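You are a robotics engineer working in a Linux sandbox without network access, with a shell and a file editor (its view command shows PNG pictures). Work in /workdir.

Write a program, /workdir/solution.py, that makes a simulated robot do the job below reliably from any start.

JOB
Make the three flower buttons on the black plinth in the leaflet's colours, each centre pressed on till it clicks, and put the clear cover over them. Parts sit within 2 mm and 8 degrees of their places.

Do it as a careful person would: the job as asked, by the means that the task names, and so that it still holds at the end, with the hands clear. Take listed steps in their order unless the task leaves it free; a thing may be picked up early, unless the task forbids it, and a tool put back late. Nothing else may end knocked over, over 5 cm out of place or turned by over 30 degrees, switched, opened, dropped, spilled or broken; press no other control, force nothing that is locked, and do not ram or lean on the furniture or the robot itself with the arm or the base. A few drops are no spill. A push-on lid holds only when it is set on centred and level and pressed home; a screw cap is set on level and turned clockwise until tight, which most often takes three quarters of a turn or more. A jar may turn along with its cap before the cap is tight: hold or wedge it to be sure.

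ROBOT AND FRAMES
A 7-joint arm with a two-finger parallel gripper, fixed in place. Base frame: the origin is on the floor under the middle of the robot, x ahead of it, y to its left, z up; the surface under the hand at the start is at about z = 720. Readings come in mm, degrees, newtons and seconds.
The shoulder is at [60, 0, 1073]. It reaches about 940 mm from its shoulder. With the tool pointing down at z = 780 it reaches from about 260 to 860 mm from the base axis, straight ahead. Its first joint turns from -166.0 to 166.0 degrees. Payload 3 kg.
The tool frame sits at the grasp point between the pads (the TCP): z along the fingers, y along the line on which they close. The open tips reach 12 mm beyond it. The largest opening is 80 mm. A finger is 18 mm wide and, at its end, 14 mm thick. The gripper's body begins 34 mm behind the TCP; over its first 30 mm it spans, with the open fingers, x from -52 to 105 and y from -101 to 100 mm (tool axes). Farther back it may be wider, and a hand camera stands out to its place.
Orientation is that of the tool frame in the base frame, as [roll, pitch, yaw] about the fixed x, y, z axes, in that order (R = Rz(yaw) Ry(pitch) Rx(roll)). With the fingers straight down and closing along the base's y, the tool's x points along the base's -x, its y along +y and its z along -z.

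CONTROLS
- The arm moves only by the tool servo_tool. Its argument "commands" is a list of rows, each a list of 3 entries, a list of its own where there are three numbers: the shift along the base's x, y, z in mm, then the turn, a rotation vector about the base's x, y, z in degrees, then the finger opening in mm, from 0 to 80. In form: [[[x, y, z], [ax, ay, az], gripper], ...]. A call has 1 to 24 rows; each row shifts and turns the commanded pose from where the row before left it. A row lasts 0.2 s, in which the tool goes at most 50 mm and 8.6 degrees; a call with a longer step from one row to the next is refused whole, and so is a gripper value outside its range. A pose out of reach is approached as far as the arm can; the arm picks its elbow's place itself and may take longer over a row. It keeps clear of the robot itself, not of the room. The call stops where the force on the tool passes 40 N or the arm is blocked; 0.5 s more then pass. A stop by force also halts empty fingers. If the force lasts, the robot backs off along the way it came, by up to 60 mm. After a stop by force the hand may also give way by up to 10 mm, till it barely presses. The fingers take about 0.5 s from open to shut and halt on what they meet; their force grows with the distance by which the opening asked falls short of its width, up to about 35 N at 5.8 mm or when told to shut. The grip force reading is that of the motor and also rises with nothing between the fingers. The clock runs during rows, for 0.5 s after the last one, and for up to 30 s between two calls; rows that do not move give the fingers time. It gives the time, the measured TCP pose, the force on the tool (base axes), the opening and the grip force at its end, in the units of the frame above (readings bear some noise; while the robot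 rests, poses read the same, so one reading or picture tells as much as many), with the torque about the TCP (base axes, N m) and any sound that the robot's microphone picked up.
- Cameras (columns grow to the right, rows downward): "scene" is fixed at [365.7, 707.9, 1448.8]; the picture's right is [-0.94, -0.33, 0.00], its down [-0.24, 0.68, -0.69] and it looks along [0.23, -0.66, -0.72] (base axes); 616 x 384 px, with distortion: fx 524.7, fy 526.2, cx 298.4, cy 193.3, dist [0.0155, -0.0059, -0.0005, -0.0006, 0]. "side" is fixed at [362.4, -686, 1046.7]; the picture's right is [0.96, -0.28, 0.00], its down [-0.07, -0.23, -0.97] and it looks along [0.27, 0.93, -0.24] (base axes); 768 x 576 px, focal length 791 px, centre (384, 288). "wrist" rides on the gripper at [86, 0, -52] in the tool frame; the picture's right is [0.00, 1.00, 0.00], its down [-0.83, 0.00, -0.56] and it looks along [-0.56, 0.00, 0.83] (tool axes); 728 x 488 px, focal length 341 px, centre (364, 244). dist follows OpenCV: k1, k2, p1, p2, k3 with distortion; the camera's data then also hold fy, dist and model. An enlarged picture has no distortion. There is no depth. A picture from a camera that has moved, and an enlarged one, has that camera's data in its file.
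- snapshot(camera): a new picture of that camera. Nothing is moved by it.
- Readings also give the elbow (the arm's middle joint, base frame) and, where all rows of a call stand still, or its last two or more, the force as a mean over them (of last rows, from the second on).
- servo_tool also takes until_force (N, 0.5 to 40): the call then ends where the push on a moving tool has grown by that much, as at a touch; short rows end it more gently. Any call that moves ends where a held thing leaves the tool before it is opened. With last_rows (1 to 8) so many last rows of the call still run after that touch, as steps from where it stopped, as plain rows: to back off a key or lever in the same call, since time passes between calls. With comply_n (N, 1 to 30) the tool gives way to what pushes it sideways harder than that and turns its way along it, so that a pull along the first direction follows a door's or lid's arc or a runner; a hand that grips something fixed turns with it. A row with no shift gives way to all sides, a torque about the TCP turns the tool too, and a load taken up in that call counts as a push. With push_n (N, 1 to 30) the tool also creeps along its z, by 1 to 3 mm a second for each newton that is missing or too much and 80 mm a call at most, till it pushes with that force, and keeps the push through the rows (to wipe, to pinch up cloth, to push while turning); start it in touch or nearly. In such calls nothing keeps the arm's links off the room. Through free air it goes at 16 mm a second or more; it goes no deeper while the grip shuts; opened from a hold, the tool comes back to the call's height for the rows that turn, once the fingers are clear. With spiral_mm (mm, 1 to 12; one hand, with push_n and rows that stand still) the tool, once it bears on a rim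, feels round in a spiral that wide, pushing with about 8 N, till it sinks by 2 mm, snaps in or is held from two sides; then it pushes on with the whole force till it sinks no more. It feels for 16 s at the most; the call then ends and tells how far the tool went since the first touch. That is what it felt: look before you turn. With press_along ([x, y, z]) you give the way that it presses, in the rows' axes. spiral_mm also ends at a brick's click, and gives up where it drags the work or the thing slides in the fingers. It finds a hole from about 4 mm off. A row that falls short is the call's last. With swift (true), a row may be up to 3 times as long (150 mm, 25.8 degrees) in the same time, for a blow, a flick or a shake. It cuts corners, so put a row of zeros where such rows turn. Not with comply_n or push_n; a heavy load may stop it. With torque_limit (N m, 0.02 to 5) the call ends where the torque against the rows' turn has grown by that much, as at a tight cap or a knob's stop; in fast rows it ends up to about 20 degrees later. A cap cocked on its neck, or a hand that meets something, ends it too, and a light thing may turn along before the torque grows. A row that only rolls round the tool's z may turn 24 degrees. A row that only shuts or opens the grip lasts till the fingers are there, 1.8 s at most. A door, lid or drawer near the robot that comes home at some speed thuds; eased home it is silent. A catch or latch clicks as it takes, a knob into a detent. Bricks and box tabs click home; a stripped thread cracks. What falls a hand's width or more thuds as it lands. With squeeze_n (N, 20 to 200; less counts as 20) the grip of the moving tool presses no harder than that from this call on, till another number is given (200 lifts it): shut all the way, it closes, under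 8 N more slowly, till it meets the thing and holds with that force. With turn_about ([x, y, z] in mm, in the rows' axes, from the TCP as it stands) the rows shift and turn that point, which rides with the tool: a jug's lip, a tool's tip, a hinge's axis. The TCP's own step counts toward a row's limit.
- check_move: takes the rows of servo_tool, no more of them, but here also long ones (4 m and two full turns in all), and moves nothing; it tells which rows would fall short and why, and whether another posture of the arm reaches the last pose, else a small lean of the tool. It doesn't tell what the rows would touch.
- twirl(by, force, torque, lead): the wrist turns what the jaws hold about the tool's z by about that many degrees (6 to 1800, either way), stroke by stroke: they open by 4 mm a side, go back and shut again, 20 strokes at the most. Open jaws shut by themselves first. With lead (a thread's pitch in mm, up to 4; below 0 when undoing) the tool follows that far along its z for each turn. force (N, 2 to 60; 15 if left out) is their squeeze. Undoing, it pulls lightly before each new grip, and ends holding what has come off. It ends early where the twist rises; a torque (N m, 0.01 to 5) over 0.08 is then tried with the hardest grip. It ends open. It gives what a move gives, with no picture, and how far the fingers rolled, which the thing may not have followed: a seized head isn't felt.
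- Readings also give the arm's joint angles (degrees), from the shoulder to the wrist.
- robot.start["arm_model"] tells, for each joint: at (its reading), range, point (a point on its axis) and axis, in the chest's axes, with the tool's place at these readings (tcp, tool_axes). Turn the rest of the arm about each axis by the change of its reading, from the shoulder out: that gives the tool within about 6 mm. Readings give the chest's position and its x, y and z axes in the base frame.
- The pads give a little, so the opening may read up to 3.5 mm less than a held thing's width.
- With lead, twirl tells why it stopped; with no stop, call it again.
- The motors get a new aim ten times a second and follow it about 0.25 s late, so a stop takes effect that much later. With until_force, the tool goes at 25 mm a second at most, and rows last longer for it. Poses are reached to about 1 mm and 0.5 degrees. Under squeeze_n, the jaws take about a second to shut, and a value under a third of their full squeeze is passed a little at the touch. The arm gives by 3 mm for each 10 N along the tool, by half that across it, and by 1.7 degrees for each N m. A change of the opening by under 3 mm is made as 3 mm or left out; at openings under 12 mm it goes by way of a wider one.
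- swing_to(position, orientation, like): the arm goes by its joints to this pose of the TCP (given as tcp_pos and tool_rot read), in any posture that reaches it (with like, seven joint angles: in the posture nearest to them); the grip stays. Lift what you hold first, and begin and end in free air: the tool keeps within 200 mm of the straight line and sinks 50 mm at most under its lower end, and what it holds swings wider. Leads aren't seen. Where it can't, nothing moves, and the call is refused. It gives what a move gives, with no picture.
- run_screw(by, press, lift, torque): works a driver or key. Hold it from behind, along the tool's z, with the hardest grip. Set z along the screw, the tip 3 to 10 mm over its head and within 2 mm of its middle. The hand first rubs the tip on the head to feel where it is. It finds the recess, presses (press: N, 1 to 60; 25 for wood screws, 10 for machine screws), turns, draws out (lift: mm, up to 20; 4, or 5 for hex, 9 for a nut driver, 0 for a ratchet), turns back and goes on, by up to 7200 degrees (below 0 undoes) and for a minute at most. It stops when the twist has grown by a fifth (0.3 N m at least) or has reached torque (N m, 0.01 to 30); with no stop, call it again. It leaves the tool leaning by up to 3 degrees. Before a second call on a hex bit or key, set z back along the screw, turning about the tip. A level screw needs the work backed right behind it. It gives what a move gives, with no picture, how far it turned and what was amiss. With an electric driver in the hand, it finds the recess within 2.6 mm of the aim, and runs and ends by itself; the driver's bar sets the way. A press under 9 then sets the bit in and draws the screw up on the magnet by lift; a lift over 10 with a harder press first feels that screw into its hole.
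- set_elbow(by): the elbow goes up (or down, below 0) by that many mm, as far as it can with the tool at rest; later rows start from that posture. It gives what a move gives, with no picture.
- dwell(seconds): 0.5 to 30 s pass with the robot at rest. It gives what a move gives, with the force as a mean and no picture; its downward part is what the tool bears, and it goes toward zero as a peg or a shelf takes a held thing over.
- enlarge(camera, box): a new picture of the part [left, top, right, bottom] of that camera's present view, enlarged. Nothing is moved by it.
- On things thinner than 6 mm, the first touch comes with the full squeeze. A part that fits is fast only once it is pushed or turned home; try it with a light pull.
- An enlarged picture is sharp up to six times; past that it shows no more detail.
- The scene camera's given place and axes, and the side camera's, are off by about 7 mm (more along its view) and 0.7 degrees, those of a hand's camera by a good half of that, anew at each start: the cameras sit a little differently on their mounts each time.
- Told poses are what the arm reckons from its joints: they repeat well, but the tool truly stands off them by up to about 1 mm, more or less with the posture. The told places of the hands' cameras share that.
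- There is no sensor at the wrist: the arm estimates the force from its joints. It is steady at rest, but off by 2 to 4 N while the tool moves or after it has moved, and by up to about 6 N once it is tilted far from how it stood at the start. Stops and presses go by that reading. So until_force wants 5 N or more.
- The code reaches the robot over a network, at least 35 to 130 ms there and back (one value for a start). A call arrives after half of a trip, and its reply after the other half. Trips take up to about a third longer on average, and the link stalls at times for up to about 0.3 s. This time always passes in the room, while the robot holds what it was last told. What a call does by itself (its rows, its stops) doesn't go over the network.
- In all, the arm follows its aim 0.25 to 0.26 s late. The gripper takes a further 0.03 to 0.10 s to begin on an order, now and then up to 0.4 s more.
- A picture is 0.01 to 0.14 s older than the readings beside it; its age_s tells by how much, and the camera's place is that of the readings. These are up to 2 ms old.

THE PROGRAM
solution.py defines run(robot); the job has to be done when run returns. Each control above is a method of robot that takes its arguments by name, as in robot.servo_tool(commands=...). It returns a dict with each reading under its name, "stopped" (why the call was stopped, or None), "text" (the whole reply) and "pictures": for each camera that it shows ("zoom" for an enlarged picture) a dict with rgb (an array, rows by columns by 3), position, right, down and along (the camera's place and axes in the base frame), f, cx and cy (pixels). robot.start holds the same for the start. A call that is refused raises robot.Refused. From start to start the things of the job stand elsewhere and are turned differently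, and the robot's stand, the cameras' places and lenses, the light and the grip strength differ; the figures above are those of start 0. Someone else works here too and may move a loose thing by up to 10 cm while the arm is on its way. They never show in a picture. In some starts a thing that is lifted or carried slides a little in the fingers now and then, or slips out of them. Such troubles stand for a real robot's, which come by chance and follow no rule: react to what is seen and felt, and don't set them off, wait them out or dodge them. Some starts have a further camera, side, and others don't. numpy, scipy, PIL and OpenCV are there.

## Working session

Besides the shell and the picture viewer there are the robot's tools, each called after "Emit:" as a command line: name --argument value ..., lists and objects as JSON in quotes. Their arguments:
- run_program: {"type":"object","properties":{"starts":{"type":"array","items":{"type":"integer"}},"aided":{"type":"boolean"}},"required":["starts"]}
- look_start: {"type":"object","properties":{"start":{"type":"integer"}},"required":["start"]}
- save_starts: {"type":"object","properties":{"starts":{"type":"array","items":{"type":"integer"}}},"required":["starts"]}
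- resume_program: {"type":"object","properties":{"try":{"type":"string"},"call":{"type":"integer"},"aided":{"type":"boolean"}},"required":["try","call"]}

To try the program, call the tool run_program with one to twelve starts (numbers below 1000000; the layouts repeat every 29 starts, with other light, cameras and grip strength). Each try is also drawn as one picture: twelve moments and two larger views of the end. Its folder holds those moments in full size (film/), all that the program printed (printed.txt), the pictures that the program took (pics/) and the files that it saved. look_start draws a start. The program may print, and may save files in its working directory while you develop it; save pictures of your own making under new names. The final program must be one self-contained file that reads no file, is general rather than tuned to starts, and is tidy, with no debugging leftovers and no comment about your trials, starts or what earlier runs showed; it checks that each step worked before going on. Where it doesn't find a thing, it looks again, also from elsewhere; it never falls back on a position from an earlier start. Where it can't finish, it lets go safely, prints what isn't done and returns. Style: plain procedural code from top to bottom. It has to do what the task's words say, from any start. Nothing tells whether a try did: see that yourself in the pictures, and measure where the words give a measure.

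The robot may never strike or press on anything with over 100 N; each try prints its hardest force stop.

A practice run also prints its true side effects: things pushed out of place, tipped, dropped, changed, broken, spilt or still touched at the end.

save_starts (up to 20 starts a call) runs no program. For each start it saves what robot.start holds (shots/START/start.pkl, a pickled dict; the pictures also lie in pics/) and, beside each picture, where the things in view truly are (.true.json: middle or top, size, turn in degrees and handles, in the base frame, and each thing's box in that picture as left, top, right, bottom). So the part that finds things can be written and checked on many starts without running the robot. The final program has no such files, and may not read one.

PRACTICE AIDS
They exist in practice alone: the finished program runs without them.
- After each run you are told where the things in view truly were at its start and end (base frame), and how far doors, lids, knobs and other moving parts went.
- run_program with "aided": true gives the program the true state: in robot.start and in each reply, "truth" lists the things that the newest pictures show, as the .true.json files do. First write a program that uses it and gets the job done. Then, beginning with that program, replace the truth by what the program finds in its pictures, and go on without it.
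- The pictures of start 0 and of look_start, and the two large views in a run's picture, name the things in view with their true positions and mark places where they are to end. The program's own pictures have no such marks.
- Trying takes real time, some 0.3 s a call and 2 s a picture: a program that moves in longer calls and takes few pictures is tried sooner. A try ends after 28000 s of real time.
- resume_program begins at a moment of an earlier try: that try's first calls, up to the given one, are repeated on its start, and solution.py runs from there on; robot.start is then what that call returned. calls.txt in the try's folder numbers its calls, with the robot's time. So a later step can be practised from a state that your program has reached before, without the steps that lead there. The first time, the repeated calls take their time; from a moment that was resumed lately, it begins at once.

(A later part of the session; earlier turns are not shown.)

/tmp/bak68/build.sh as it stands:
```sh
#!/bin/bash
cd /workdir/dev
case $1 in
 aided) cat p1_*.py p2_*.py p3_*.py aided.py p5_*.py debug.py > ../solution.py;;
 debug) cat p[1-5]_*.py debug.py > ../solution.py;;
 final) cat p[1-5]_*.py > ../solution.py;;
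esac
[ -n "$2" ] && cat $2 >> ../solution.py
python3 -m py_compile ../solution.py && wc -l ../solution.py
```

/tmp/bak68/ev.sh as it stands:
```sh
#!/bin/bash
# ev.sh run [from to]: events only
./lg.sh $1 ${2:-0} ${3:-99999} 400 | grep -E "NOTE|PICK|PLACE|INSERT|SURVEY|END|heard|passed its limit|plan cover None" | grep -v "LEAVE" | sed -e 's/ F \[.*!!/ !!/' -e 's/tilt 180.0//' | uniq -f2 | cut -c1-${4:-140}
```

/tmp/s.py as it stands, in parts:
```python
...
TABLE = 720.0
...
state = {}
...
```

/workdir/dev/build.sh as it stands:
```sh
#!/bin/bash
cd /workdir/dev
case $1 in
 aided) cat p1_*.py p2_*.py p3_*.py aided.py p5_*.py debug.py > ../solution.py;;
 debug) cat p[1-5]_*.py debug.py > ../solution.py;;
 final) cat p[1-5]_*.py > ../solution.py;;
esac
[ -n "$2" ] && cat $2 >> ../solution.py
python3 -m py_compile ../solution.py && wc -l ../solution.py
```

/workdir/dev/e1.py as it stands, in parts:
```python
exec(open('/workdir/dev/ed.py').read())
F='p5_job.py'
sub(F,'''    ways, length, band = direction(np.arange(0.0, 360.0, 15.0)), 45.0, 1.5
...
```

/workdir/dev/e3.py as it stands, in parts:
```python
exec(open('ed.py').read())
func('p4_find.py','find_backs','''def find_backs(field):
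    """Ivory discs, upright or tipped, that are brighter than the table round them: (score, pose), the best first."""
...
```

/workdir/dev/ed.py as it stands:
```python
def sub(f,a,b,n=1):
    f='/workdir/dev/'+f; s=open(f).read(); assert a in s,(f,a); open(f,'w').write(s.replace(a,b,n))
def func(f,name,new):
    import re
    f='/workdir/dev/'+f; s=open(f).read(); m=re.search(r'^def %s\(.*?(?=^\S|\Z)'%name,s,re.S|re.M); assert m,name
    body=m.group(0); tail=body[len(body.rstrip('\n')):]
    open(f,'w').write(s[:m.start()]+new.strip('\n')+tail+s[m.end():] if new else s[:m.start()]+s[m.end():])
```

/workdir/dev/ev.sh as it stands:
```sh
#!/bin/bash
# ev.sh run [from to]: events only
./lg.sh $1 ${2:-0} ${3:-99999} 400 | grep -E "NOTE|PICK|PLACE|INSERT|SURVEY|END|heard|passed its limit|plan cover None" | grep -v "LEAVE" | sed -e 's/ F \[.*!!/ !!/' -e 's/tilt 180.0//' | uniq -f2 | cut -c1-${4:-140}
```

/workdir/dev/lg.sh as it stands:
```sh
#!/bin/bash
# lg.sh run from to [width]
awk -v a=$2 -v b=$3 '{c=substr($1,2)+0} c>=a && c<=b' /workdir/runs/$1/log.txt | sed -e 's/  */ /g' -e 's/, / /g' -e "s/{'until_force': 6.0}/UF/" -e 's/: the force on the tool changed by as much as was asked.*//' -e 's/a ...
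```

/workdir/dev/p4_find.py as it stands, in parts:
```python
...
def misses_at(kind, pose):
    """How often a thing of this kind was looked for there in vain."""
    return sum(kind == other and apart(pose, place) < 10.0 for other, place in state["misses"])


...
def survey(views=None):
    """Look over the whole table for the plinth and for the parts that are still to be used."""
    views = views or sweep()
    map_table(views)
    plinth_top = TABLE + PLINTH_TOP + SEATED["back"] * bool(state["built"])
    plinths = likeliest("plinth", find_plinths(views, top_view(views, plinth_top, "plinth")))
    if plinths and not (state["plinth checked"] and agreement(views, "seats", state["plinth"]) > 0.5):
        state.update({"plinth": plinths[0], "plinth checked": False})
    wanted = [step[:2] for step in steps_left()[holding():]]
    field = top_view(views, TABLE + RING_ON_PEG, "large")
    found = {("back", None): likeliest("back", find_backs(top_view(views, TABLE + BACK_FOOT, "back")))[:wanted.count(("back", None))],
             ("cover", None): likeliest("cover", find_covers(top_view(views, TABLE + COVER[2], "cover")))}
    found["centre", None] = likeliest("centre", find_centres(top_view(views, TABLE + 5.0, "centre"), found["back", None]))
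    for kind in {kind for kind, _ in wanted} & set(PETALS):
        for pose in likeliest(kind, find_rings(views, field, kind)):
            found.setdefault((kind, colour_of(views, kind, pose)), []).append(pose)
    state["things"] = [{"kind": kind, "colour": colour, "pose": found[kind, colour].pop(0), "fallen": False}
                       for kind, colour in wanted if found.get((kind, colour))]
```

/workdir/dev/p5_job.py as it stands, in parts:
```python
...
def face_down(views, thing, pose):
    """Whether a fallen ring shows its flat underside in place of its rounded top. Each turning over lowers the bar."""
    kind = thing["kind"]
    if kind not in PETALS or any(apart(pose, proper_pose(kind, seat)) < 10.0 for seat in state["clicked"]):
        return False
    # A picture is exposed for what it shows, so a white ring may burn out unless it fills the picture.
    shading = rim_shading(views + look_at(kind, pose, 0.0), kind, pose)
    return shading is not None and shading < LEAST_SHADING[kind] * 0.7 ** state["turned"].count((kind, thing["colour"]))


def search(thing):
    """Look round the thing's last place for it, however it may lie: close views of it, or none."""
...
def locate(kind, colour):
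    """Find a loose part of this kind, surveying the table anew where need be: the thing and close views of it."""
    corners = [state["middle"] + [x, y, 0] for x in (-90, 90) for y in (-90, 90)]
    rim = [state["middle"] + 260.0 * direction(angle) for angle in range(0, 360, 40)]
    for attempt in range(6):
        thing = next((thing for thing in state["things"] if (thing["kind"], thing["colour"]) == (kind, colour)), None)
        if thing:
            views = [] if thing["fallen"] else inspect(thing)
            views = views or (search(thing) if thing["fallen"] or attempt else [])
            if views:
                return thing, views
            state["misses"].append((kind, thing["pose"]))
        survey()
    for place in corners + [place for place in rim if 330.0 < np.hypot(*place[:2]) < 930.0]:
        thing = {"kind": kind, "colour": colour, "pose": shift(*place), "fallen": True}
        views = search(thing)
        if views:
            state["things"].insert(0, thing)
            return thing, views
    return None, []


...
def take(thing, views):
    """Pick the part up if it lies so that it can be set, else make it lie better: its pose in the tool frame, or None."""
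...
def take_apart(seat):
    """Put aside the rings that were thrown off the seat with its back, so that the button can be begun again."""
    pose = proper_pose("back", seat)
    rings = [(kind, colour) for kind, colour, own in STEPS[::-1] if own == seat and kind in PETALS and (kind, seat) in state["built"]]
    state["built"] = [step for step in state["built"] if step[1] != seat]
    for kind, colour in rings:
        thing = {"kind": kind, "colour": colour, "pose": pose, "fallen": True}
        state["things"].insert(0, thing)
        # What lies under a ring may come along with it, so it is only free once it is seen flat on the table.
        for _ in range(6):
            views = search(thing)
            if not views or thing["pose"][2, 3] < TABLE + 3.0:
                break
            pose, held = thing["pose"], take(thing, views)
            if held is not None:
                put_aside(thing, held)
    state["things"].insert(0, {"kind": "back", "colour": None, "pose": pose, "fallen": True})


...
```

View /workdir/runs/074_start177/pics/000_scene.png

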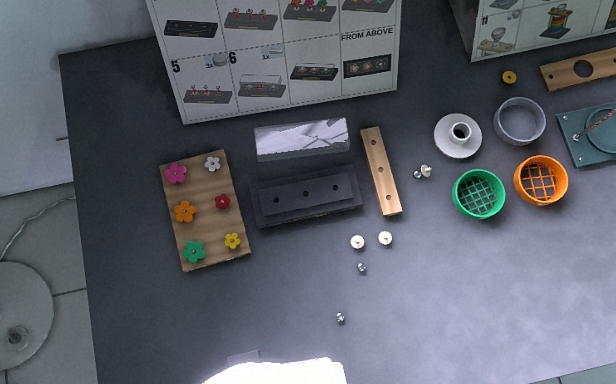

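View /workdir/runs/074_start177/pics/000_side.png

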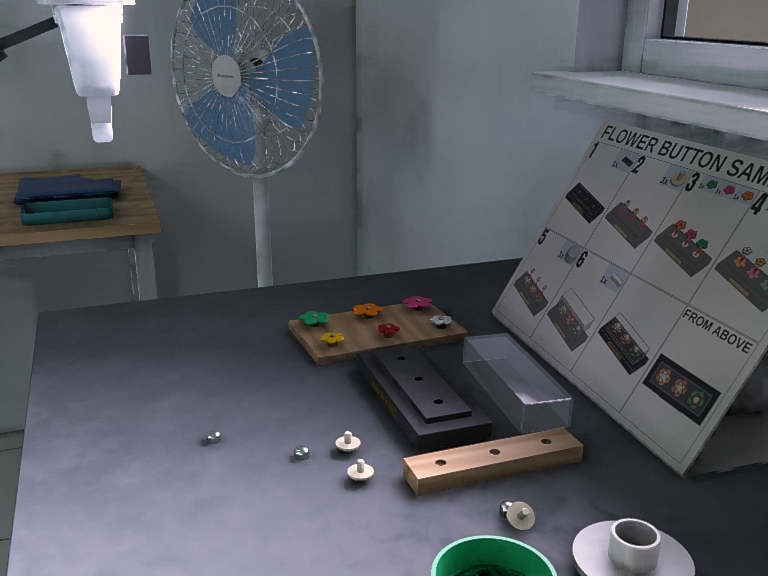

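```bash
cd /workdir/dev; grep -n -i "shad" debug.py | head; grep -i -E "shad|FACE" ../runs/074_start177/log.txt | cut -c1-160 | head -20; sed -n '/^def rim_shading/,/^def /p' p2_vision.py; cat xt.py xu.py; ls /tmp/xtu.py
```

```text
75:_wrap("rim_shading", lambda out, *a: _say('shading', out))
[208 314s] shading 0.010202010162174702
[537 1063s] shading 0.014264385215938091
[572 1140s] shading 0.01310912799090147
[829 1855s] shading 0.03595101833343506
def rim_shading(views, kind, pose):
    """How much more the brightness of a ring's upper face bends near the petals' rims than farther in; None if no view shows it."""
    offset, radius = PETALS[kind]
    petals, profiles = np.repeat(np.arange(5) * 72.0, 3), []
    arcs = direction((petals + np.tile([-40.0, 0.0, 40.0], 5))[:, None] + np.linspace(-14.0, 14.0, 15))
    face = offset * direction(petals)[:, None, None] + (radius - np.arange(1.0, 5.0, 0.2))[:, None, None] * arcs[:, None] + [0, 0, 1.5]
    for view in views:
        points = apply(fit([view], kind, pose, ONE_VIEW, (0.8, 0.5, 0.4)), face)
        if unit(view["pose"][:3, 3] - pose[:3, 3]) @ pose[:3, 2] > 0.6:
            pixels = project(view, points)
            burnt_out = np.median(sample(np.float32(view["rgb"].min(2)), pixels), axis=(1, 2)) > 251.0
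            profiles.extend(sample(tones(view, "plain")[..., 0], pixels).mean(2)[in_sight(view, points[:, 0, 7]) & ~burnt_out])
    if not profiles:
        return None
    light = gaussian_filter1d(profiles, 0.8, axis=1, mode="nearest")
    bends = np.percentile(abs(light[:, :-6] - 2 * light[:, 3:-3] + light[:, 6:]), 75, axis=0)
    return float(bends[2] - bends[11:].mean())


def agreement(views, kind, pose):


# ======== development only: throw a stack out of its hole while the next part is held
_place, _thrown = place, []
def _throw(kind, seat, rng):
    thing = {"kind": "back", "colour": None, "pose": proper_pose("back", seat), "fallen": False}
    tool = grasp_pose(thing, 90.0 * np.sign(np.cos(np.radians(bearing(state["plinth"][:3, 1]))) + 0.3), 0.0, 0.0)
    tool = min((tool @ turn(z=a) for a in (0, 90, 180, 270)), key=awkwardness)
    tool = shift(z={"large": 0.0, "small": 2.7, "centre": 5.5}[kind]) @ tool
    travel(shift(z=30.0) @ tool, 14.0); settle(shift(z=10.0) @ tool, 0.3); lower(tool); set_grip(0.0); rise(14.0, 3.0)
    way = rng.choice([10.0, 16.0, 24.0, 34.0, 55.0]) * direction(rng.choice([-90.0, 90.0, 180.0 * (seat == 0) + 0.0 if seat != 1 else 90.0]))
    move(shift(*state["plinth"][:3, :3] @ way) @ state["tool"], step=5.0); set_grip(20.0); rise(40.0)
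    _say('NOTE THROW', kind, seat, way, _truth("back", None, state["tool"][:3, 3]))
_add = add_part
def add_part(kind, colour, seat):
    rng = np.random.default_rng(int(abs(state["robot"].start["pictures"]["scene"]["position"][0]) * 10))
    if not _thrown and (kind, seat) == (rng.choice(["large", "small", "small", "small", "centre"]), rng.integers(3)):
        _thrown.append(1); _throw(kind, seat, rng)
    return _add(kind, colour, seat)


# ======== development only: turn a large ring out of true before its centre goes on
_flower, _twisted = flower_right, set()
def flower_right(seat):
    if seat not in _twisted and seat != 1:
        _twisted.add(seat)
        thing = {"kind": "large", "colour": STEPS[3 + seat][1], "pose": proper_pose("large", seat), "fallen": False}
        views = inspect(thing)
        if views:
            turn_ring(thing, views, 28.0, 1.8); state["things"] = [t for t in state["things"] if t is not thing]; _say('NOTE TWIST', seat)
    return _flower(seat)
/tmp/xtu.py
```

```bash
cd /workdir/dev; grep -h -i -E "shad" ../runs/0[3-7]*/log.txt | sed -e 's/  */ /g' | cut -c1-140 | tail -60; cat x_flip.py | head -40
```

```text
[188 340s] shading 0.0003995499573647976
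[219 429s] shading 0.01854074001312256
[236 486s] shading 0.01290651224553585
[207 328s] shading 0.034695982933044434
[297 472s] shading 0.015184083953499794
[327 548s] shading 0.04167914390563965
[384 685s] shading 0.059863608330488205
[417 758s] shading 0.024247169494628906
[255 497s] shading 0.04953873157501221
[280 561s] shading 0.06736413389444351
[284 445s] shading 0.029187917709350586
[342 582s] shading 0.03642284870147705
[382 668s] shading 0.025857051834464073
[256 386s] shading 0.02508378028869629
[339 563s] shading 0.02525770664215088
[436 756s] shading 0.02479044534265995
[248 375s] shading 0.008791288360953331
[242 357s] shading 0.028433600440621376
[298 493s] shading 0.05619911476969719
[328 563s] shading 0.02270631119608879
[231 349s] shading 0.038132548332214355
[259 420s] shading 0.07449928671121597
[302 536s] shading 0.07187553495168686
[337 612s] shading 0.020280878990888596
[211 306s] shading 0.02744579315185547
[237 375s] shading 0.03829924389719963
[283 491s] shading 0.034352857619524
[301 545s] shading 0.031153837218880653
[333 617s] shading 0.029920855537056923
[291 427s] shading 0.007620573043823242
[317 501s] shading 0.05987846851348877
[344 576s] shading 0.046744465827941895
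[372 654s] shading 0.07440682500600815
[398 727s] shading 0.06777048110961914
[425 799s] shading 0.07906067371368408
[453 874s] shading 0.04703756049275398
[479 940s] shading 0.040086548775434494
[525 1056s] shading 0.0362192802131176
[876 2070s] shading 0.06321191787719727
[208 314s] shading 0.010202010162174702
[537 1063s] shading 0.014264385215938091
[572 1140s] shading 0.01310912799090147
[829 1855s] shading 0.03595101833343506
[369 536s] shading 0.022808313369750977
[395 613s] shading 0.02064391039311886
[421 687s] shading 0.026109378784894943
[451 760s] shading 0.03114207647740841
[478 836s] shading 0.03168356418609619
[506 916s] shading 0.02332802675664425
[531 987s] shading 0.02939419075846672
[557 1053s] shading 0.05325142666697502
[605 1174s] shading 0.04362495616078377
[635 1243s] shading 0.03324270248413086
[669 1320s] shading 0.04199155420064926
[689 1378s] shading 0.04450070858001709
[708 1442s] shading 0.029891211539506912
[249 409s] shading 0.0593077726662159
[275 479s] shading 0.06868322938680649
[323 604s] shading 0.06536281108856201
[358 686s] shading 0.0411580391228199


# ======== development only: flip rings to gather pictures of both faces
def run(robot):
    import pickle
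    spy = _Spy(robot); begin(spy); check_plinth()
    try:
        for kind, colour, _ in STEPS[3:9]:
            thing, views = locate(kind, colour)
            held = pick(thing, views)
            if held is None: continue
            rise(12.0, 4.0)
            spots = [state["middle"] + [x, y, 0] for x in range(-150, 151, 25) for y in range(-150, 151, 25)]
            spot = max(spots, key=lambda s: min(min(distance_to(s[None] + [0, 0, 10.0], *o) for o in obstacles()), 70) - 300 * round_about(state["clutter"], shift(*s), 0.0, 25.0, 50.0).mean() - abs(np.hypot(*s[:2]) - 560) / 20)
            pose = thing["pose"].copy(); pose[:3, 3] = spot + [0, 0, 3.0]
            set_down(thing, held, pose)
            views = search(thing)
            if not views: continue
            thing["pose"] = thing["pose"] @ turn(x=180.0)
            turn_over(thing, views)
            search(thing)
    finally:
        _say('END done', 0, 'cpu %.0f' % _time.process_time())
        pickle.dump({"views": _log.get("views"), "fits": _log.get("fits"), **{k: state.get(k) for k in ("mount", "leaflet", "camera", "middle", "plinth", "table tint")}}, open("log.pkl", "wb"))
```

```bash
cd /workdir/dev; python3 - <<'E'
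exec(open('ed.py').read())
sub('p5_job.py', "LEAST_SHADING[kind] * 0.7 ** state", "LEAST_SHADING[kind] * 0.85 ** state")
sub('p4_find.py', '''    state["things"] = [{"kind": kind, "colour": colour, "pose": found[kind, colour].pop(0), "fallen": False}
                       for kind, colour in wanted if found.get((kind, colour))]
''', '''    # The maps only show parts that lie in the usual way, so one that fell is kept in mind till it has been looked for.
    state["things"] = [thing for thing in state["things"] if thing["fallen"] and not misses_at(thing["kind"], thing["pose"])]
    state["things"] += [{"kind": kind, "colour": colour, "pose": found[kind, colour].pop(0), "fallen": False}
                        for kind, colour in wanted if found.get((kind, colour))]
''')
E
diff -r bak74 . 2>/dev/null | grep -v "^Only" ; cat xt.py xu.py > /tmp/xtu.py; ./build.sh debug /tmp/xtu.py
```

```text
diff -r bak74/p4_find.py ./p4_find.py
387,388c387,390
<     state["things"] = [{"kind": kind, "colour": colour, "pose": found[kind, colour].pop(0), "fallen": False}
<                        for kind, colour in wanted if found.get((kind, colour))]
---
>     # The maps only show parts that lie in the usual way, so one that fell is kept in mind till it has been looked for.
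>     state["things"] = [thing for thing in state["things"] if thing["fallen"] and not misses_at(thing["kind"], thing["pose"])]
>     state["things"] += [{"kind": kind, "colour": colour, "pose": found[kind, colour].pop(0), "fallen": False}
>                         for kind, colour in wanted if found.get((kind, colour))]
diff -r bak74/p5_job.py ./p5_job.py
56c56
<     return shading is not None and shading < LEAST_SHADING[kind] * 0.7 ** state["turned"].count((kind, thing["colour"]))
---
>     return shading is not None and shading < LEAST_SHADING[kind] * 0.85 ** state["turned"].count((kind, thing["colour"]))
2104 ../solution.py
```

Emit:
run_program --starts '[177,181,182,183]' --aided true

```text
start 177: the program ran to its end; ended at 1718 s after 731 calls; force stops 0; side effects: none; picture: runs/075_start177/film.png
truly, at the start (base frame, mm): sample plinth middle [698.0, 102.0, 733.0], turned -91.0 degrees; button back middle [697.0, -130.0, 730.0], turned 171.0 degrees; large orange petal ring middle [715.0, 322.0, 742.0], turned -87.0 degrees; small white petal ring middle [794.0, 257.0, 742.0], turned -56.0 degrees; button back middle [595.0, 30.0, 730.0], turned -75.0 degrees; large pink petal ring middle [790.0, 326.0, 742.0], turned -70.0 degrees; small yellow petal ring middle [645.0, 248.0, 742.0], turned -39.0 degrees; button back middle [591.0, -21.0, 730.0], turned -40.0 degrees; large green petal ring middle [641.0, 318.0, 742.0], turned -53.0 degrees; small red petal ring middle [720.0, 253.0, 742.0], turned -22.0 degrees; clear cover middle [806.0, 85.0, 737.0], turned -95.0 degrees; button centre middle [474.0, 92.0, 725.0], turned 80.0 degrees; button centre middle [550.0, 34.0, 725.0], turned 68.0 degrees; button centre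 middle [694.0, -112.0, 725.0], turned -66.0 degrees; peg board middle [717.0, 289.0, 733.0], turned -87.0 degrees
truly, at the end (base frame, mm): sample plinth middle [698.0, 102.0, 733.0], turned -91.0 degrees; button back middle [697.0, 47.0, 751.0], turned -98.0 degrees; large orange petal ring middle [698.0, 155.0, 751.0], turned -90.0 degrees; small white petal ring middle [700.0, 157.0, 754.0], turned 18.0 degrees; button back middle [615.0, 102.0, 729.0], turned -123.0 degrees; large pink petal ring middle [619.0, 101.0, 721.0], turned -172.0 degrees; small yellow petal ring middle [567.0, 108.0, 721.0], turned -54.0 degrees; button back middle [699.0, 157.0, 751.0], turned -33.0 degrees; large green petal ring middle [698.0, 46.0, 751.0], turned -19.0 degrees; small red petal ring middle [720.0, 253.0, 742.0], turned -22.0 degrees; clear cover middle [806.0, 85.0, 737.0], turned -95.0 degrees; button centre middle [474.0, 92.0, 725.0], turned 80.0 degrees; button centre middle [550.0, 34.0, 725.0], turned 68.0 degrees; button centre middle [694.0, -112.0, 725.0], turned -66.0 degrees; parts rail middle [715.0, -45.0, 729.0], turned 0.0 degrees; green sieve middle [630.0, -207.0, 734.0], turned -81.0 degrees
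Not done: button 2: back
Not done: button 2: large pink ring
Not done: button 2: small yellow ring
Not done: button 3: small red ring
Not done: button 1: centre
Not done: button 2: centre
Not done: button 3: centre
Not done: the cover

start 181: the program ran to its end; ended at 923 s after 631 calls; force stops 0; side effects: none; picture: runs/075_start181/film.png
truly, at the start (base frame, mm): sample plinth middle [558.0, 225.0, 733.0], turned 29.0 degrees; button back middle [733.0, -21.0, 730.0], turned 75.0 degrees; large orange petal ring middle [668.0, 471.0, 742.0], turned -105.0 degrees; small white petal ring middle [723.0, 385.0, 742.0], turned -74.0 degrees; button back middle [815.0, 94.0, 730.0], turned 168.0 degrees; large pink petal ring middle [741.0, 452.0, 742.0], turned -88.0 degrees; small yellow petal ring middle [578.0, 424.0, 742.0], turned -57.0 degrees; button back middle [550.0, 93.0, 730.0], turned 61.0 degrees; large green petal ring middle [596.0, 491.0, 742.0], turned -71.0 degrees; small red petal ring middle [651.0, 404.0, 742.0], turned -40.0 degrees; clear cover middle [736.0, 182.0, 737.0], turned -89.0 degrees; button centre middle [682.0, 11.0, 725.0], turned 135.0 degrees; button centre middle [801.0, -22.0, 725.0], turned 96.0 degrees; button centre middle [785.0, 45.0, 725.0], turned -7.0 degrees; parts rail middle [665.0, 55.0, 729.0], turned 0.0 degrees; green sieve middle [580.0, -107.0, 734.0], turned -81.0 degrees
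truly, at the end (base frame, mm): sample plinth middle [558.0, 225.0, 733.0], turned 29.0 degrees; button back middle [509.0, 199.0, 751.0], turned 107.0 degrees; large orange petal ring middle [509.0, 198.0, 751.0], turned -114.0 degrees; small white petal ring middle [509.0, 198.0, 754.0], turned -78.0 degrees; button back middle [605.0, 252.0, 751.0], turned 175.0 degrees; large pink petal ring middle [556.0, 225.0, 751.0], turned -117.0 degrees; small yellow petal ring middle [557.0, 225.0, 754.0], turned -78.0 degrees; button back middle [557.0, 226.0, 751.0], turned 76.0 degrees; large green petal ring middle [605.0, 251.0, 751.0], turned -115.0 degrees; small red petal ring middle [606.0, 251.0, 754.0], turned -79.0 degrees; clear cover middle [558.0, 226.0, 757.0], turned -151.0 degrees; button centre middle [605.0, 252.0, 761.0], turned 83.0 degrees; button centre middle [509.0, 199.0, 761.0], turned 122.0 degrees; button centre middle [557.0, 226.0, 761.0], turned 9.0 degrees; parts rail middle [665.0, 55.0, 729.0], turned 0.0 degrees; peg board middle [659.0, 440.0, 733.0], turned -105.0 degrees

start 182: the program ran to its end; ended at 1917 s after 1073 calls; force stops 1, the hardest at 40 N; side effects: none; picture: runs/075_start182/film.png
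truly, at the start (base frame, mm): sample plinth middle [723.0, 123.0, 733.0], turned 89.0 degrees; button back middle [649.0, 45.0, 730.0], turned -76.0 degrees; large orange petal ring middle [717.0, 367.0, 742.0], turned -99.0 degrees; small white petal ring middle [780.0, 287.0, 742.0], turned -68.0 degrees; button back middle [633.0, 130.0, 730.0], turned 175.0 degrees; large pink petal ring middle [791.0, 356.0, 742.0], turned -82.0 degrees; small yellow petal ring middle [632.0, 311.0, 742.0], turned -51.0 degrees; button back middle [610.0, -58.0, 730.0], turned -49.0 degrees; large green petal ring middle [643.0, 380.0, 742.0], turned -65.0 degrees; small red petal ring middle [707.0, 299.0, 742.0], turned -34.0 degrees; clear cover middle [838.0, 137.0, 737.0], turned -109.0 degrees; button centre middle [852.0, 9.0, 725.0], turned 12.0 degrees; button centre middle [918.0, -41.0, 725.0], turned 3.0 degrees; button centre middle [536.0, -109.0, 725.0], turned 136.0 degrees; green sieve middle [680.0, -207.0, 734.0], turned -81.0 degrees; orange sieve middle [680.0, -327.0, 734.0], turned -96.0 degrees
truly, at the end (base frame, mm): sample plinth middle [723.0, 123.0, 733.0], turned 90.0 degrees; button back middle [724.0, 123.0, 751.0], turned -71.0 degrees; large orange petal ring middle [724.0, 67.0, 751.0], turned -55.0 degrees; small white petal ring middle [724.0, 68.0, 754.0], turned -19.0 degrees; button back middle [724.0, 178.0, 751.0], turned 42.0 degrees; large pink petal ring middle [725.0, 123.0, 751.0], turned 18.0 degrees; small yellow petal ring middle [724.0, 123.0, 754.0], turned -18.0 degrees; button back middle [723.0, 68.0, 751.0], turned -32.0 degrees; large green petal ring middle [724.0, 179.0, 751.0], turned 89.0 degrees; small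 red petal ring middle [723.0, 179.0, 754.0], turned 125.0 degrees; clear cover middle [724.0, 122.0, 757.0], turned -90.0 degrees; button centre middle [723.0, 68.0, 761.0], turned -33.0 degrees; button centre middle [724.0, 123.0, 761.0], turned 32.0 degrees; button centre middle [724.0, 178.0, 761.0], turned -177.0 degrees; peg board middle [712.0, 335.0, 733.0], turned -99.0 degrees; parts rail middle [765.0, -45.0, 729.0], turned 0.0 degrees

start 183: the program ran to its end; ended at 1042 s after 668 calls; force stops 0; side effects: none; picture: runs/075_start183/film.png
truly, at the start (base frame, mm): sample plinth middle [510.0, 114.0, 733.0], turned 170.0 degrees; button back middle [595.0, -91.0, 730.0], turned -7.0 degrees; large orange petal ring middle [555.0, 360.0, 742.0], turned -53.0 degrees; small white petal ring middle [657.0, 349.0, 742.0], turned -22.0 degrees; button back middle [760.0, -118.0, 730.0], turned -95.0 degrees; large pink petal ring middle [615.0, 405.0, 742.0], turned -36.0 degrees; small yellow petal ring middle [537.0, 260.0, 742.0], turned -5.0 degrees; button back middle [530.0, -41.0, 730.0], turned -30.0 degrees; large green petal ring middle [495.0, 316.0, 742.0], turned -19.0 degrees; small red petal ring middle [597.0, 305.0, 742.0], turned 12.0 degrees; clear cover middle [777.0, 167.0, 737.0], turned -90.0 degrees; button centre middle [664.0, 52.0, 725.0], turned -150.0 degrees; button centre middle [715.0, 7.0, 725.0], turned 146.0 degrees; button centre middle [806.0, -16.0, 725.0], turned 19.0 degrees; green sieve middle [580.0, -207.0, 734.0], turned -81.0 degrees; orange sieve middle [580.0, -327.0, 734.0], turned -96.0 degrees
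truly, at the end (base frame, mm): sample plinth middle [510.0, 114.0, 733.0], turned 170.0 degrees; button back middle [565.0, 104.0, 751.0], turned 72.0 degrees; large orange petal ring middle [566.0, 103.0, 751.0], turned -46.0 degrees; small white petal ring middle [565.0, 103.0, 754.0], turned -82.0 degrees; button back middle [456.0, 124.0, 751.0], turned -78.0 degrees; large pink petal ring middle [512.0, 113.0, 751.0], turned -46.0 degrees; small yellow petal ring middle [510.0, 113.0, 754.0], turned -154.0 degrees; button back middle [511.0, 114.0, 751.0], turned -10.0 degrees; large green petal ring middle [458.0, 123.0, 751.0], turned -46.0 degrees; small red petal ring middle [458.0, 123.0, 754.0], turned -10.0 degrees; clear cover middle [510.0, 113.0, 757.0], turned 170.0 degrees; button centre middle [511.0, 114.0, 761.0], turned -141.0 degrees; button centre middle [456.0, 124.0, 761.0], turned 97.0 degrees; button centre middle [565.0, 104.0, 761.0], turned 37.0 degrees; peg board middle [575.0, 333.0, 733.0], turned -53.0 degrees; parts rail middle [665.0, -45.0, 729.0], turned 0.0 degrees
```

```bash
cd /workdir/dev; python3 sm.py 075; ./ev.sh 075_start177 170 99999 150 | grep -v SURVEY | head -50; echo; ./ev.sh 075_start182 0 99999 130 | grep -E "NOTE|!!" | head -70
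```

```text
075_start177 L3 done 5 cpu 479 t1718 snaps0 BAD back(1,-83,-22 y0 t142) large pink(2,-78,-30 y9 t180) small yellow(-4,-132,-33 y1 t0) +5 | 79:ins-back 186:THROW 203:ASIDE 203:place-small 218:S+ 218:APART 246:S- 260:surv 272:surv 288:surv 290:INSP-back 317:S- 330:surv 344:surv 347:INSP-back 374:S- 387:surv 414:S- 442:S- 470:S- 498:S- 526:S- 554:S- 582:S-
075_start181 L7 done 13 cpu 158 t922 snaps3 OK13 y2 | 68:pick-back 75:pick-back 216:THROW 234:ASIDE 234:place-small 249:S+ 259:ASIDE 274:S+ 274:APART 288:S+ 325:S+ 362:S+ 387:TWIST 390:FLOWER- 401:FINISH- 403:FINISH+ 474:TWIST 477:FLOWER- 487:FINISH- 489:FINISH+ 535:INSP-cover 549:surv 553:draw 557:pick-cover
075_start182 L8 done 13 cpu 450 t1917 snaps3 OK13 y1 | 235:TWIST 238:FLOWER- 250:FINISH- 252:FINISH+ 323:TWIST 326:FLOWER- 337:FINISH- 339:FINISH+ 350:THROW 368:ASIDE 368:place-centre 382:S- 397:S+ 405:TURN 421:S+ 424:DRAG 439:S+ 448:TURN 464:S+ 467:DRAG 482:S+ 491:TURN 507:S+ 511:DRAG
075_start183 L9 done 13 cpu 194 t1042 snaps3 OK13 y0 | 220:TWIST 223:FLOWER- 234:FINISH- 236:FINISH+ 273:THROW 295:ASIDE 295:place-centre 323:S- 338:S+ 350:ASIDE 365:S+ 365:APART 379:S+ 410:S+ 446:S+ 485:S+ 522:TWIST 525:FLOWER- 538:FINISH- 540:FINISH+ 587:draw 591:pick-cover 625:DOWN
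[176 237s] INSERT small True off [-0.32 -0.01 2.74] F [-0.3 0.5 -1. ]
[179 240s] PLACE small white 0 True
[186 256s] NOTE THROW small 1 [ 0. -34. 0.] [([697.0 47.0 751.0] -98.0 0)]
[192 264s] PICK small yellow [-0.18 -0.85 9.92] yaw 162.0 
[203 281s] NOTE ASIDE small [565.16 108.83 723.08] yaw 18.0 tilt 0.0
[203 281s] PLACE small yellow 1 False
[218 318s] NOTE SEARCH+ large [619.3 101.17 722.55] yaw 43.9  TRUE [([619.0 101.0 721.0] -172.0 180)]
[218 318s] NOTE APART 1
[246 403s] NOTE SEARCH- back [696.97 101.69 750.62] yaw -91.0 tilt 0.0 TRUE [([697.0 47.0 751.0] -98.0 0)]
[290 515s] NOTE INSP-back
[317 592s] NOTE SEARCH- back [687. 523. 729.] yaw 0.0 tilt 0.0 TRUE [([699.0 157.0 751.0] -33.0 0)]
[347 671s] NOTE INSP-back
[374 749s] NOTE SEARCH- back [608. 523. 729.] yaw 0.0 tilt 0.0 TRUE [([699.0 157.0 751.0] -33.0 0)]
[414 863s] NOTE SEARCH- back [624.99 19.68 720. ] yaw 0.0 tilt 0.0 TRUE [([697.0 47.0 751.0] -98.0 0)]
[442 947s] NOTE SEARCH- back [624.99 199.68 720. ] yaw 0.0 tilt 0.0 TRUE [([699.0 157.0 751.0] -33.0 0)]
[470 1030s] NOTE SEARCH- back [804.99 19.68 720. ] yaw 0.0 tilt 0.0 TRUE [([697.0 47.0 751.0] -98.0 0)]
[498 1115s] NOTE SEARCH- back [804.99 199.68 720. ] yaw 0.0 tilt 0.0 TRUE [([699.0 157.0 751.0] -33.0 0)]
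[526 1200s] NOTE SEARCH- back [760.13 365.73 720. ] yaw 0.0 tilt 0.0 TRUE [([699.0 157.0 751.0] -33.0 0)]
[554 1286s] NOTE SEARCH- back [584.99 334.84 720. ] yaw 0.0 tilt 0.0 TRUE [([699.0 157.0 751.0] -33.0 0)]
[582 1369s] NOTE SEARCH- back [470.67 198.6 720. ] yaw 0.0 tilt 0.0 TRUE [([615.0 102.0 729.0] -123.0 142)]
[610 1453s] NOTE SEARCH- back [470.67 20.75 720. ] yaw 0.0 tilt 0.0 TRUE [([615.0 102.0 729.0] -123.0 142)]
[638 1538s] NOTE SEARCH- back [ 584.99 -115.49 720. ] yaw 0.0 tilt 0.0 TRUE [([697.0 47.0 751.0] -98.0 0)]
[666 1623s] NOTE SEARCH- back [ 760.13 -146.37 720. ] yaw 0.0 tilt 0.0 TRUE [([697.0 47.0 751.0] -98.0 0)]
[694 1708s] NOTE SEARCH- back [914.16 -57.45 720. ] yaw 0.0 tilt 0.0 TRUE [([697.0 47.0 751.0] -98.0 0)]
[697 1718s] END done 5 cpu 479

[235 312s] NOTE TWIST 0
[238 316s] NOTE FLOWER- 0
[250 332s] NOTE FINISH- large
[252 336s] NOTE FINISH+ large
[273 359s] s1 g0 [721.8 67.4 769.6] [179.9 5.1 -178.1] !! heard: snap
[304 394s] s1 g0 [721.4 122.7 772.2] [180.0 30.0 -173.1] !! heard: snap
[323 422s] NOTE TWIST 2
[326 426s] NOTE FLOWER- 2
[337 441s] NOTE FINISH- large
[339 443s] NOTE FINISH+ large
[350 460s] NOTE THROW centre 2 [ 0. -34. 0.] [([723.0 123.0 751.0] -70.0 0)]
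[368 487s] NOTE ASIDE centre [589.6 186.58 721. ] yaw 45.0 tilt 0.0
[382 527s] NOTE SEARCH- small [723.74 177.91 750.65] yaw 89.7 tilt 0.0 TRUE [([794.0 172.0 721.0] -170.0 180)]
[397 578s] NOTE SEARCH+ large [796.18 172.33 724.59] yaw 3.1 tilt 179.9 TRUE [([794.0 173.0 724.0] 147.0 180)]
[405 591s] NOTE TURN large [796.2 172.34 724.56] yaw 3.1 tilt 179.9
[421 635s] NOTE SEARCH+ large [795.89 172.39 724.63] yaw 3.1 tilt 179.9 TRUE [([794.0 173.0 724.0] 147.0 180)]
[424 651s] NOTE DRAG large [795.89 172.39 724.63] yaw 3.1 tilt 179.9 TRUE [([795.0 173.0 724.0] 147.0 180)]
[439 690s] NOTE SEARCH+ large [796.26 172.3 724.54] yaw 2.8 tilt 179.9 TRUE [([795.0 173.0 724.0] 147.0 180)]
[448 703s] NOTE TURN large [796.28 172.4 724.48] yaw 2.9 tilt 179.8
[464 749s] NOTE SEARCH+ large [796.29 172.4 724.65] yaw 2.9  TRUE [([795.0 173.0 724.0] 147.0 180)]
[467 763s] NOTE DRAG large [796.29 172.4 724.65] yaw 2.9  TRUE [([795.0 173.0 724.0] 147.0 180)]
[482 805s] NOTE SEARCH+ large [796.32 172.48 724.5 ] yaw 2.8 tilt 179.9 TRUE [([795.0 173.0 724.0] 147.0 180)]
[491 817s] NOTE TURN large [796.54 172.61 724.85] yaw 2.8 tilt 179.9
[507 861s] NOTE SEARCH+ large [796.21 172.43 724.41] yaw 2.9 tilt 179.9 TRUE [([795.0 173.0 724.0] 147.0 180)]
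[511 880s] NOTE DRAG large [796.21 172.43 724.41] yaw 2.9 tilt 179.9 TRUE [([795.0 173.0 724.0] 147.0 180)]
[511 880s] NOTE APART 2
[525 915s] NOTE SEARCH+ back [795.93 172.48 731.25] yaw 24.4 tilt 179.2 TRUE [([795.0 172.0 730.0] -42.0 180)]
[543 945s] NOTE ASIDE back [535.79 93.32 731.92] yaw 1.7 tilt 116.7
[543 945s] NOTE TURN back [535.79 93.32 731.92] yaw 1.7 tilt 116.7
[557 981s] NOTE SEARCH+ back [533.49 96.75 729.04] yaw 44.7 tilt 131.5 TRUE [([532.0 97.0 728.0] -100.0 131)]
[573 1011s] NOTE ASIDE back [545.4 86.62 732.86] yaw -107.3 tilt 45.6
[573 1011s] NOTE TURN back [545.4 86.62 732.86] yaw -107.3 tilt 45.6
[589 1052s] NOTE SEARCH+ back [528.34 87.94 729.11] yaw 6.3 tilt 37.5 TRUE [([527.0 88.0 730.0] 34.0 38)]
[625 1126s] NOTE SEARCH+ large [795.35 172.23 724.5 ] yaw 2.8 tilt 179.9 TRUE [([794.0 173.0 724.0] 147.0 180)]
[632 1137s] NOTE TURN large [795.42 172.14 724.64] yaw 2.7 tilt 179.9
[648 1182s] NOTE SEARCH+ large [795.22 172.18 724.2 ] yaw 2.8 tilt 179.9 TRUE [([794.0 173.0 724.0] 147.0 180)]
[652 1202s] NOTE DRAG large [795.22 172.18 724.2 ] yaw 2.8 tilt 179.9 TRUE [([795.0 217.0 724.0] 147.0 180)]
[667 1240s] NOTE SEARCH+ large [796.57 216.38 724.26] yaw 2.9 tilt 179.9 TRUE [([795.0 217.0 724.0] 147.0 180)]
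[683 1268s] NOTE ASIDE large [603. 86.61 768.96] yaw 179.5 tilt 99.8
[683 1268s] NOTE TURN large [603. 86.61 768.96] yaw 179.5 tilt 99.8
[699 1316s] NOTE SEARCH+ large [638.43 87.54 721.4 ] yaw 43.5 tilt 179.9 TRUE [([639.0 87.0 721.0] -28.0 180)]
[720 1347s] NOTE ASIDE large [602.7 86.62 771.24] yaw -85.2 tilt 74.8
[720 1347s] NOTE TURN large [602.7 86.62 771.24] yaw -85.2 tilt 74.8
[736 1392s] NOTE SEARCH+ large [568.18 87. 721.01] yaw -0.7 tilt 0.2 TRUE [([569.0 87.0 721.0] -1.0 0)]
[767 1463s] NOTE SEARCH+ small [796.43 216.54 721.41] yaw 46.1  TRUE [([795.0 216.0 721.0] -170.0 180)]
[777 1483s] s3 g0 [799.1 215.2 734.2] [-179.8 11.1 154.3] !! stopped in row 1: the force on the tool passed its limit at 40 N (the
[787 1497s] NOTE ASIDE small [533.38 75.75 734.83] yaw 141.9 tilt 116.2
[787 1497s] NOTE TURN small [533.38 75.75 734.83] yaw 141.9 tilt 116.2
[802 1538s] NOTE SEARCH+ small [530.59 70.64 721.35] yaw 60.0 tilt 179.9 TRUE [([530.0 69.0 721.0] -84.0 180)]
[819 1574s] NOTE ASIDE small [552.85 86.61 770.57] yaw 85.1 tilt 75.0
[819 1574s] NOTE TURN small [552.85 86.61 770.57] yaw 85.1 tilt 75.0
[835 1620s] NOTE SEARCH+ small [529.62 86.64 721.15] yaw -0.5 tilt 0.0 TRUE [([528.0 86.0 721.0] -144.0 0)]
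[852 1673s] NOTE SEARCH+ small [475.27 112.54 721.22] yaw 58.1 tilt 0.1 TRUE [([474.0 112.0 721.0] -158.0 0)]
[860 1696s] NOTE LOST [('small' 'red' 2)] [724.66 177.7 783.57]
[876 1739s] NOTE SEARCH+ small [658.67 167.3 721.44] yaw 27.5 tilt 0.0 TRUE [([657.0 167.0 721.0] 172.0 0)]
[913 1809s] NOTE SEARCH+ centre [590.06 186.68 719.58] yaw -0.9 tilt 0.1 TRUE [([589.0 187.0 725.0] -177.0 0)]
[932 1837s] s1 g0 [724.3 177.7 769.2] [180.0 0.1 -165.2] !! stops so far: 1 the hardest at 40 N
[982 1906s] NOTE DOWN True
```

```bash
cd /workdir/dev; python3 - <<'E'
exec(open('ed.py').read())
sub('p5_job.py', '''        for _ in range(6):
            views = search(thing)
            if not views or thing["pose"][2, 3] < TABLE + 3.0:
                break
            pose, held = thing["pose"], take(thing, views)
            if held is not None:
''', '''        for attempt in range(6):
            views = search(thing)
            free = not views or thing["pose"][2, 3] < TABLE + 3.0
            pose = pose if free and attempt else thing["pose"]
            if free:
                break
            held = take(thing, views)
            if held is not None:
''')
E
./build.sh debug /tmp/xtu.py
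```

```text
2106 ../solution.py
```

Emit:
run_program --starts '[177,184]' --aided true

```text
start 177: the program ran to its end; ended at 1628 s after 685 calls; force stops 0; side effects: none; picture: runs/076_start177/film.png
truly, at the start (base frame, mm): sample plinth middle [698.0, 102.0, 733.0], turned -91.0 degrees; button back middle [697.0, -130.0, 730.0], turned 171.0 degrees; large orange petal ring middle [715.0, 322.0, 742.0], turned -87.0 degrees; small white petal ring middle [794.0, 257.0, 742.0], turned -56.0 degrees; button back middle [595.0, 30.0, 730.0], turned -75.0 degrees; large pink petal ring middle [790.0, 326.0, 742.0], turned -70.0 degrees; small yellow petal ring middle [645.0, 248.0, 742.0], turned -39.0 degrees; button back middle [591.0, -21.0, 730.0], turned -40.0 degrees; large green petal ring middle [641.0, 318.0, 742.0], turned -53.0 degrees; small red petal ring middle [720.0, 253.0, 742.0], turned -22.0 degrees; clear cover middle [806.0, 85.0, 737.0], turned -95.0 degrees; button centre middle [474.0, 92.0, 725.0], turned 80.0 degrees; button centre middle [550.0, 34.0, 725.0], turned 68.0 degrees; button centre middle [694.0, -112.0, 725.0], turned -66.0 degrees; peg board middle [717.0, 289.0, 733.0], turned -87.0 degrees
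truly, at the end (base frame, mm): sample plinth middle [698.0, 102.0, 733.0], turned -91.0 degrees; button back middle [697.0, 47.0, 751.0], turned -99.0 degrees; large orange petal ring middle [699.0, 156.0, 751.0], turned -91.0 degrees; small white petal ring middle [699.0, 157.0, 754.0], turned 17.0 degrees; button back middle [615.0, 107.0, 729.0], turned -119.0 degrees; large pink petal ring middle [618.0, 106.0, 721.0], turned -166.0 degrees; small yellow petal ring middle [566.0, 108.0, 721.0], turned -54.0 degrees; button back middle [699.0, 157.0, 751.0], turned -25.0 degrees; large green petal ring middle [698.0, 46.0, 751.0], turned -19.0 degrees; small red petal ring middle [720.0, 253.0, 742.0], turned -22.0 degrees; clear cover middle [806.0, 85.0, 737.0], turned -95.0 degrees; button centre middle [474.0, 92.0, 725.0], turned 80.0 degrees; button centre middle [550.0, 34.0, 725.0], turned 68.0 degrees; button centre middle [694.0, -112.0, 725.0], turned -66.0 degrees; parts rail middle [715.0, -45.0, 729.0], turned 0.0 degrees; green sieve middle [630.0, -207.0, 734.0], turned -81.0 degrees
Not done: button 2: back
Not done: button 2: large pink ring
Not done: button 2: small yellow ring
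Not done: button 3: small red ring
Not done: button 1: centre
Not done: button 2: centre
Not done: button 3: centre
Not done: the cover

start 184: the program crashed; ended at 1847 s after 764 calls; force stops 0; side effects: none; picture: runs/076_start184/film.png
truly, at the start (base frame, mm): sample plinth middle [634.0, 115.0, 733.0], turned -96.0 degrees; button back middle [807.0, 0.0, 730.0], turned 0.0 degrees; large orange petal ring middle [575.0, 373.0, 742.0], turned -77.0 degrees; small white petal ring middle [664.0, 323.0, 742.0], turned -46.0 degrees; button back middle [732.0, -82.0, 730.0], turned -83.0 degrees; large pink petal ring middle [648.0, 391.0, 742.0], turned -60.0 degrees; small yellow petal ring middle [519.0, 288.0, 742.0], turned -29.0 degrees; button back middle [511.0, 13.0, 730.0], turned 143.0 degrees; large green petal ring middle [503.0, 356.0, 742.0], turned -43.0 degrees; small red petal ring middle [592.0, 306.0, 742.0], turned -12.0 degrees; clear cover middle [761.0, 152.0, 737.0], turned -77.0 degrees; button centre middle [816.0, -146.0, 725.0], turned 70.0 degrees; button centre middle [549.0, 158.0, 725.0], turned 136.0 degrees; button centre middle [710.0, 13.0, 725.0], turned 129.0 degrees; green sieve middle [580.0, -207.0, 734.0], turned -81.0 degrees; parts rail middle [665.0, -45.0, 729.0], turned 0.0 degrees
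truly, at the end (base frame, mm): sample plinth middle [634.0, 115.0, 733.0], turned -96.0 degrees; button back middle [628.0, 60.0, 751.0], turned 4.0 degrees; large orange petal ring middle [710.0, 161.0, 721.0], turned -94.0 degrees; small white petal ring middle [475.0, 116.0, 721.0], turned -54.0 degrees; button back middle [714.0, 160.0, 729.0], turned 154.0 degrees; large pink petal ring middle [634.0, 114.0, 751.0], turned -24.0 degrees; small yellow petal ring middle [519.0, 288.0, 742.0], turned -29.0 degrees; button back middle [633.0, 115.0, 751.0], turned 148.0 degrees; large green petal ring middle [629.0, 60.0, 751.0], turned -23.0 degrees; small red petal ring middle [592.0, 306.0, 742.0], turned -12.0 degrees; clear cover middle [761.0, 152.0, 737.0], turned -77.0 degrees; button centre middle [816.0, -146.0, 725.0], turned 70.0 degrees; button centre middle [549.0, 158.0, 725.0], turned 136.0 degrees; button centre middle [710.0, 13.0, 725.0], turned 129.0 degrees; peg board middle [583.0, 341.0, 733.0], turned -77.0 degrees
Traceback (most recent call last):
  File "solution.py", line 2067, in run
    spy = _Spy(robot); _run(spy)
                       ~~~~^^^^^
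  File "solution.py", line 1967, in run
    build()
    ~~~~~^^
  File "solution.py", line 1944, in build
    if not add_part(kind, colour, seat):
           ~~~~~~~~^^^^^^^^^^^^^^^^^^^^
  File "solution.py", line 2094, in add_part
    return _add(kind, colour, seat)
  File "solution.py", line 1855, in add_part
    thing, views = locate(kind, colour) if not unsupported(kind, seat) and check_plinth() else (None, [])
                   ~~~~~~^^^^^^^^^^^^^^
  File "solution.py", line 1328, in locate
    views = search(thing)
  File "solution.py", line 1997, in f
    out = inner(*a, **k); after(out, *a, **k); return out
  File "solution.py", line 1301, in search
    for _, rough, _ in fallen_poses(views_round(place, 90.0 + size, 170.0 + size, -25.0), kind, colour, place, 90.0, heights, 6):
                       ~~~~~~~~~~~~^^^^^^^^^^^^^^^^^^^^^^^^^^^^^^^^^^^^^^^^^^^^^^^^^^^^^^^^^^^^^^^^^^^^^^^^^^^^^^^^^^^^^^^^^^^^^
  File "solution.py", line 1141, in fallen_poses
    pose = fit(views, kind, pose, LEVEL if stable else LEANING, reaches)
  File "solution.py", line 542, in fit
    weights = np.concatenate([e[4] for e in edges])
ValueError: need at least one array to concatenate
```

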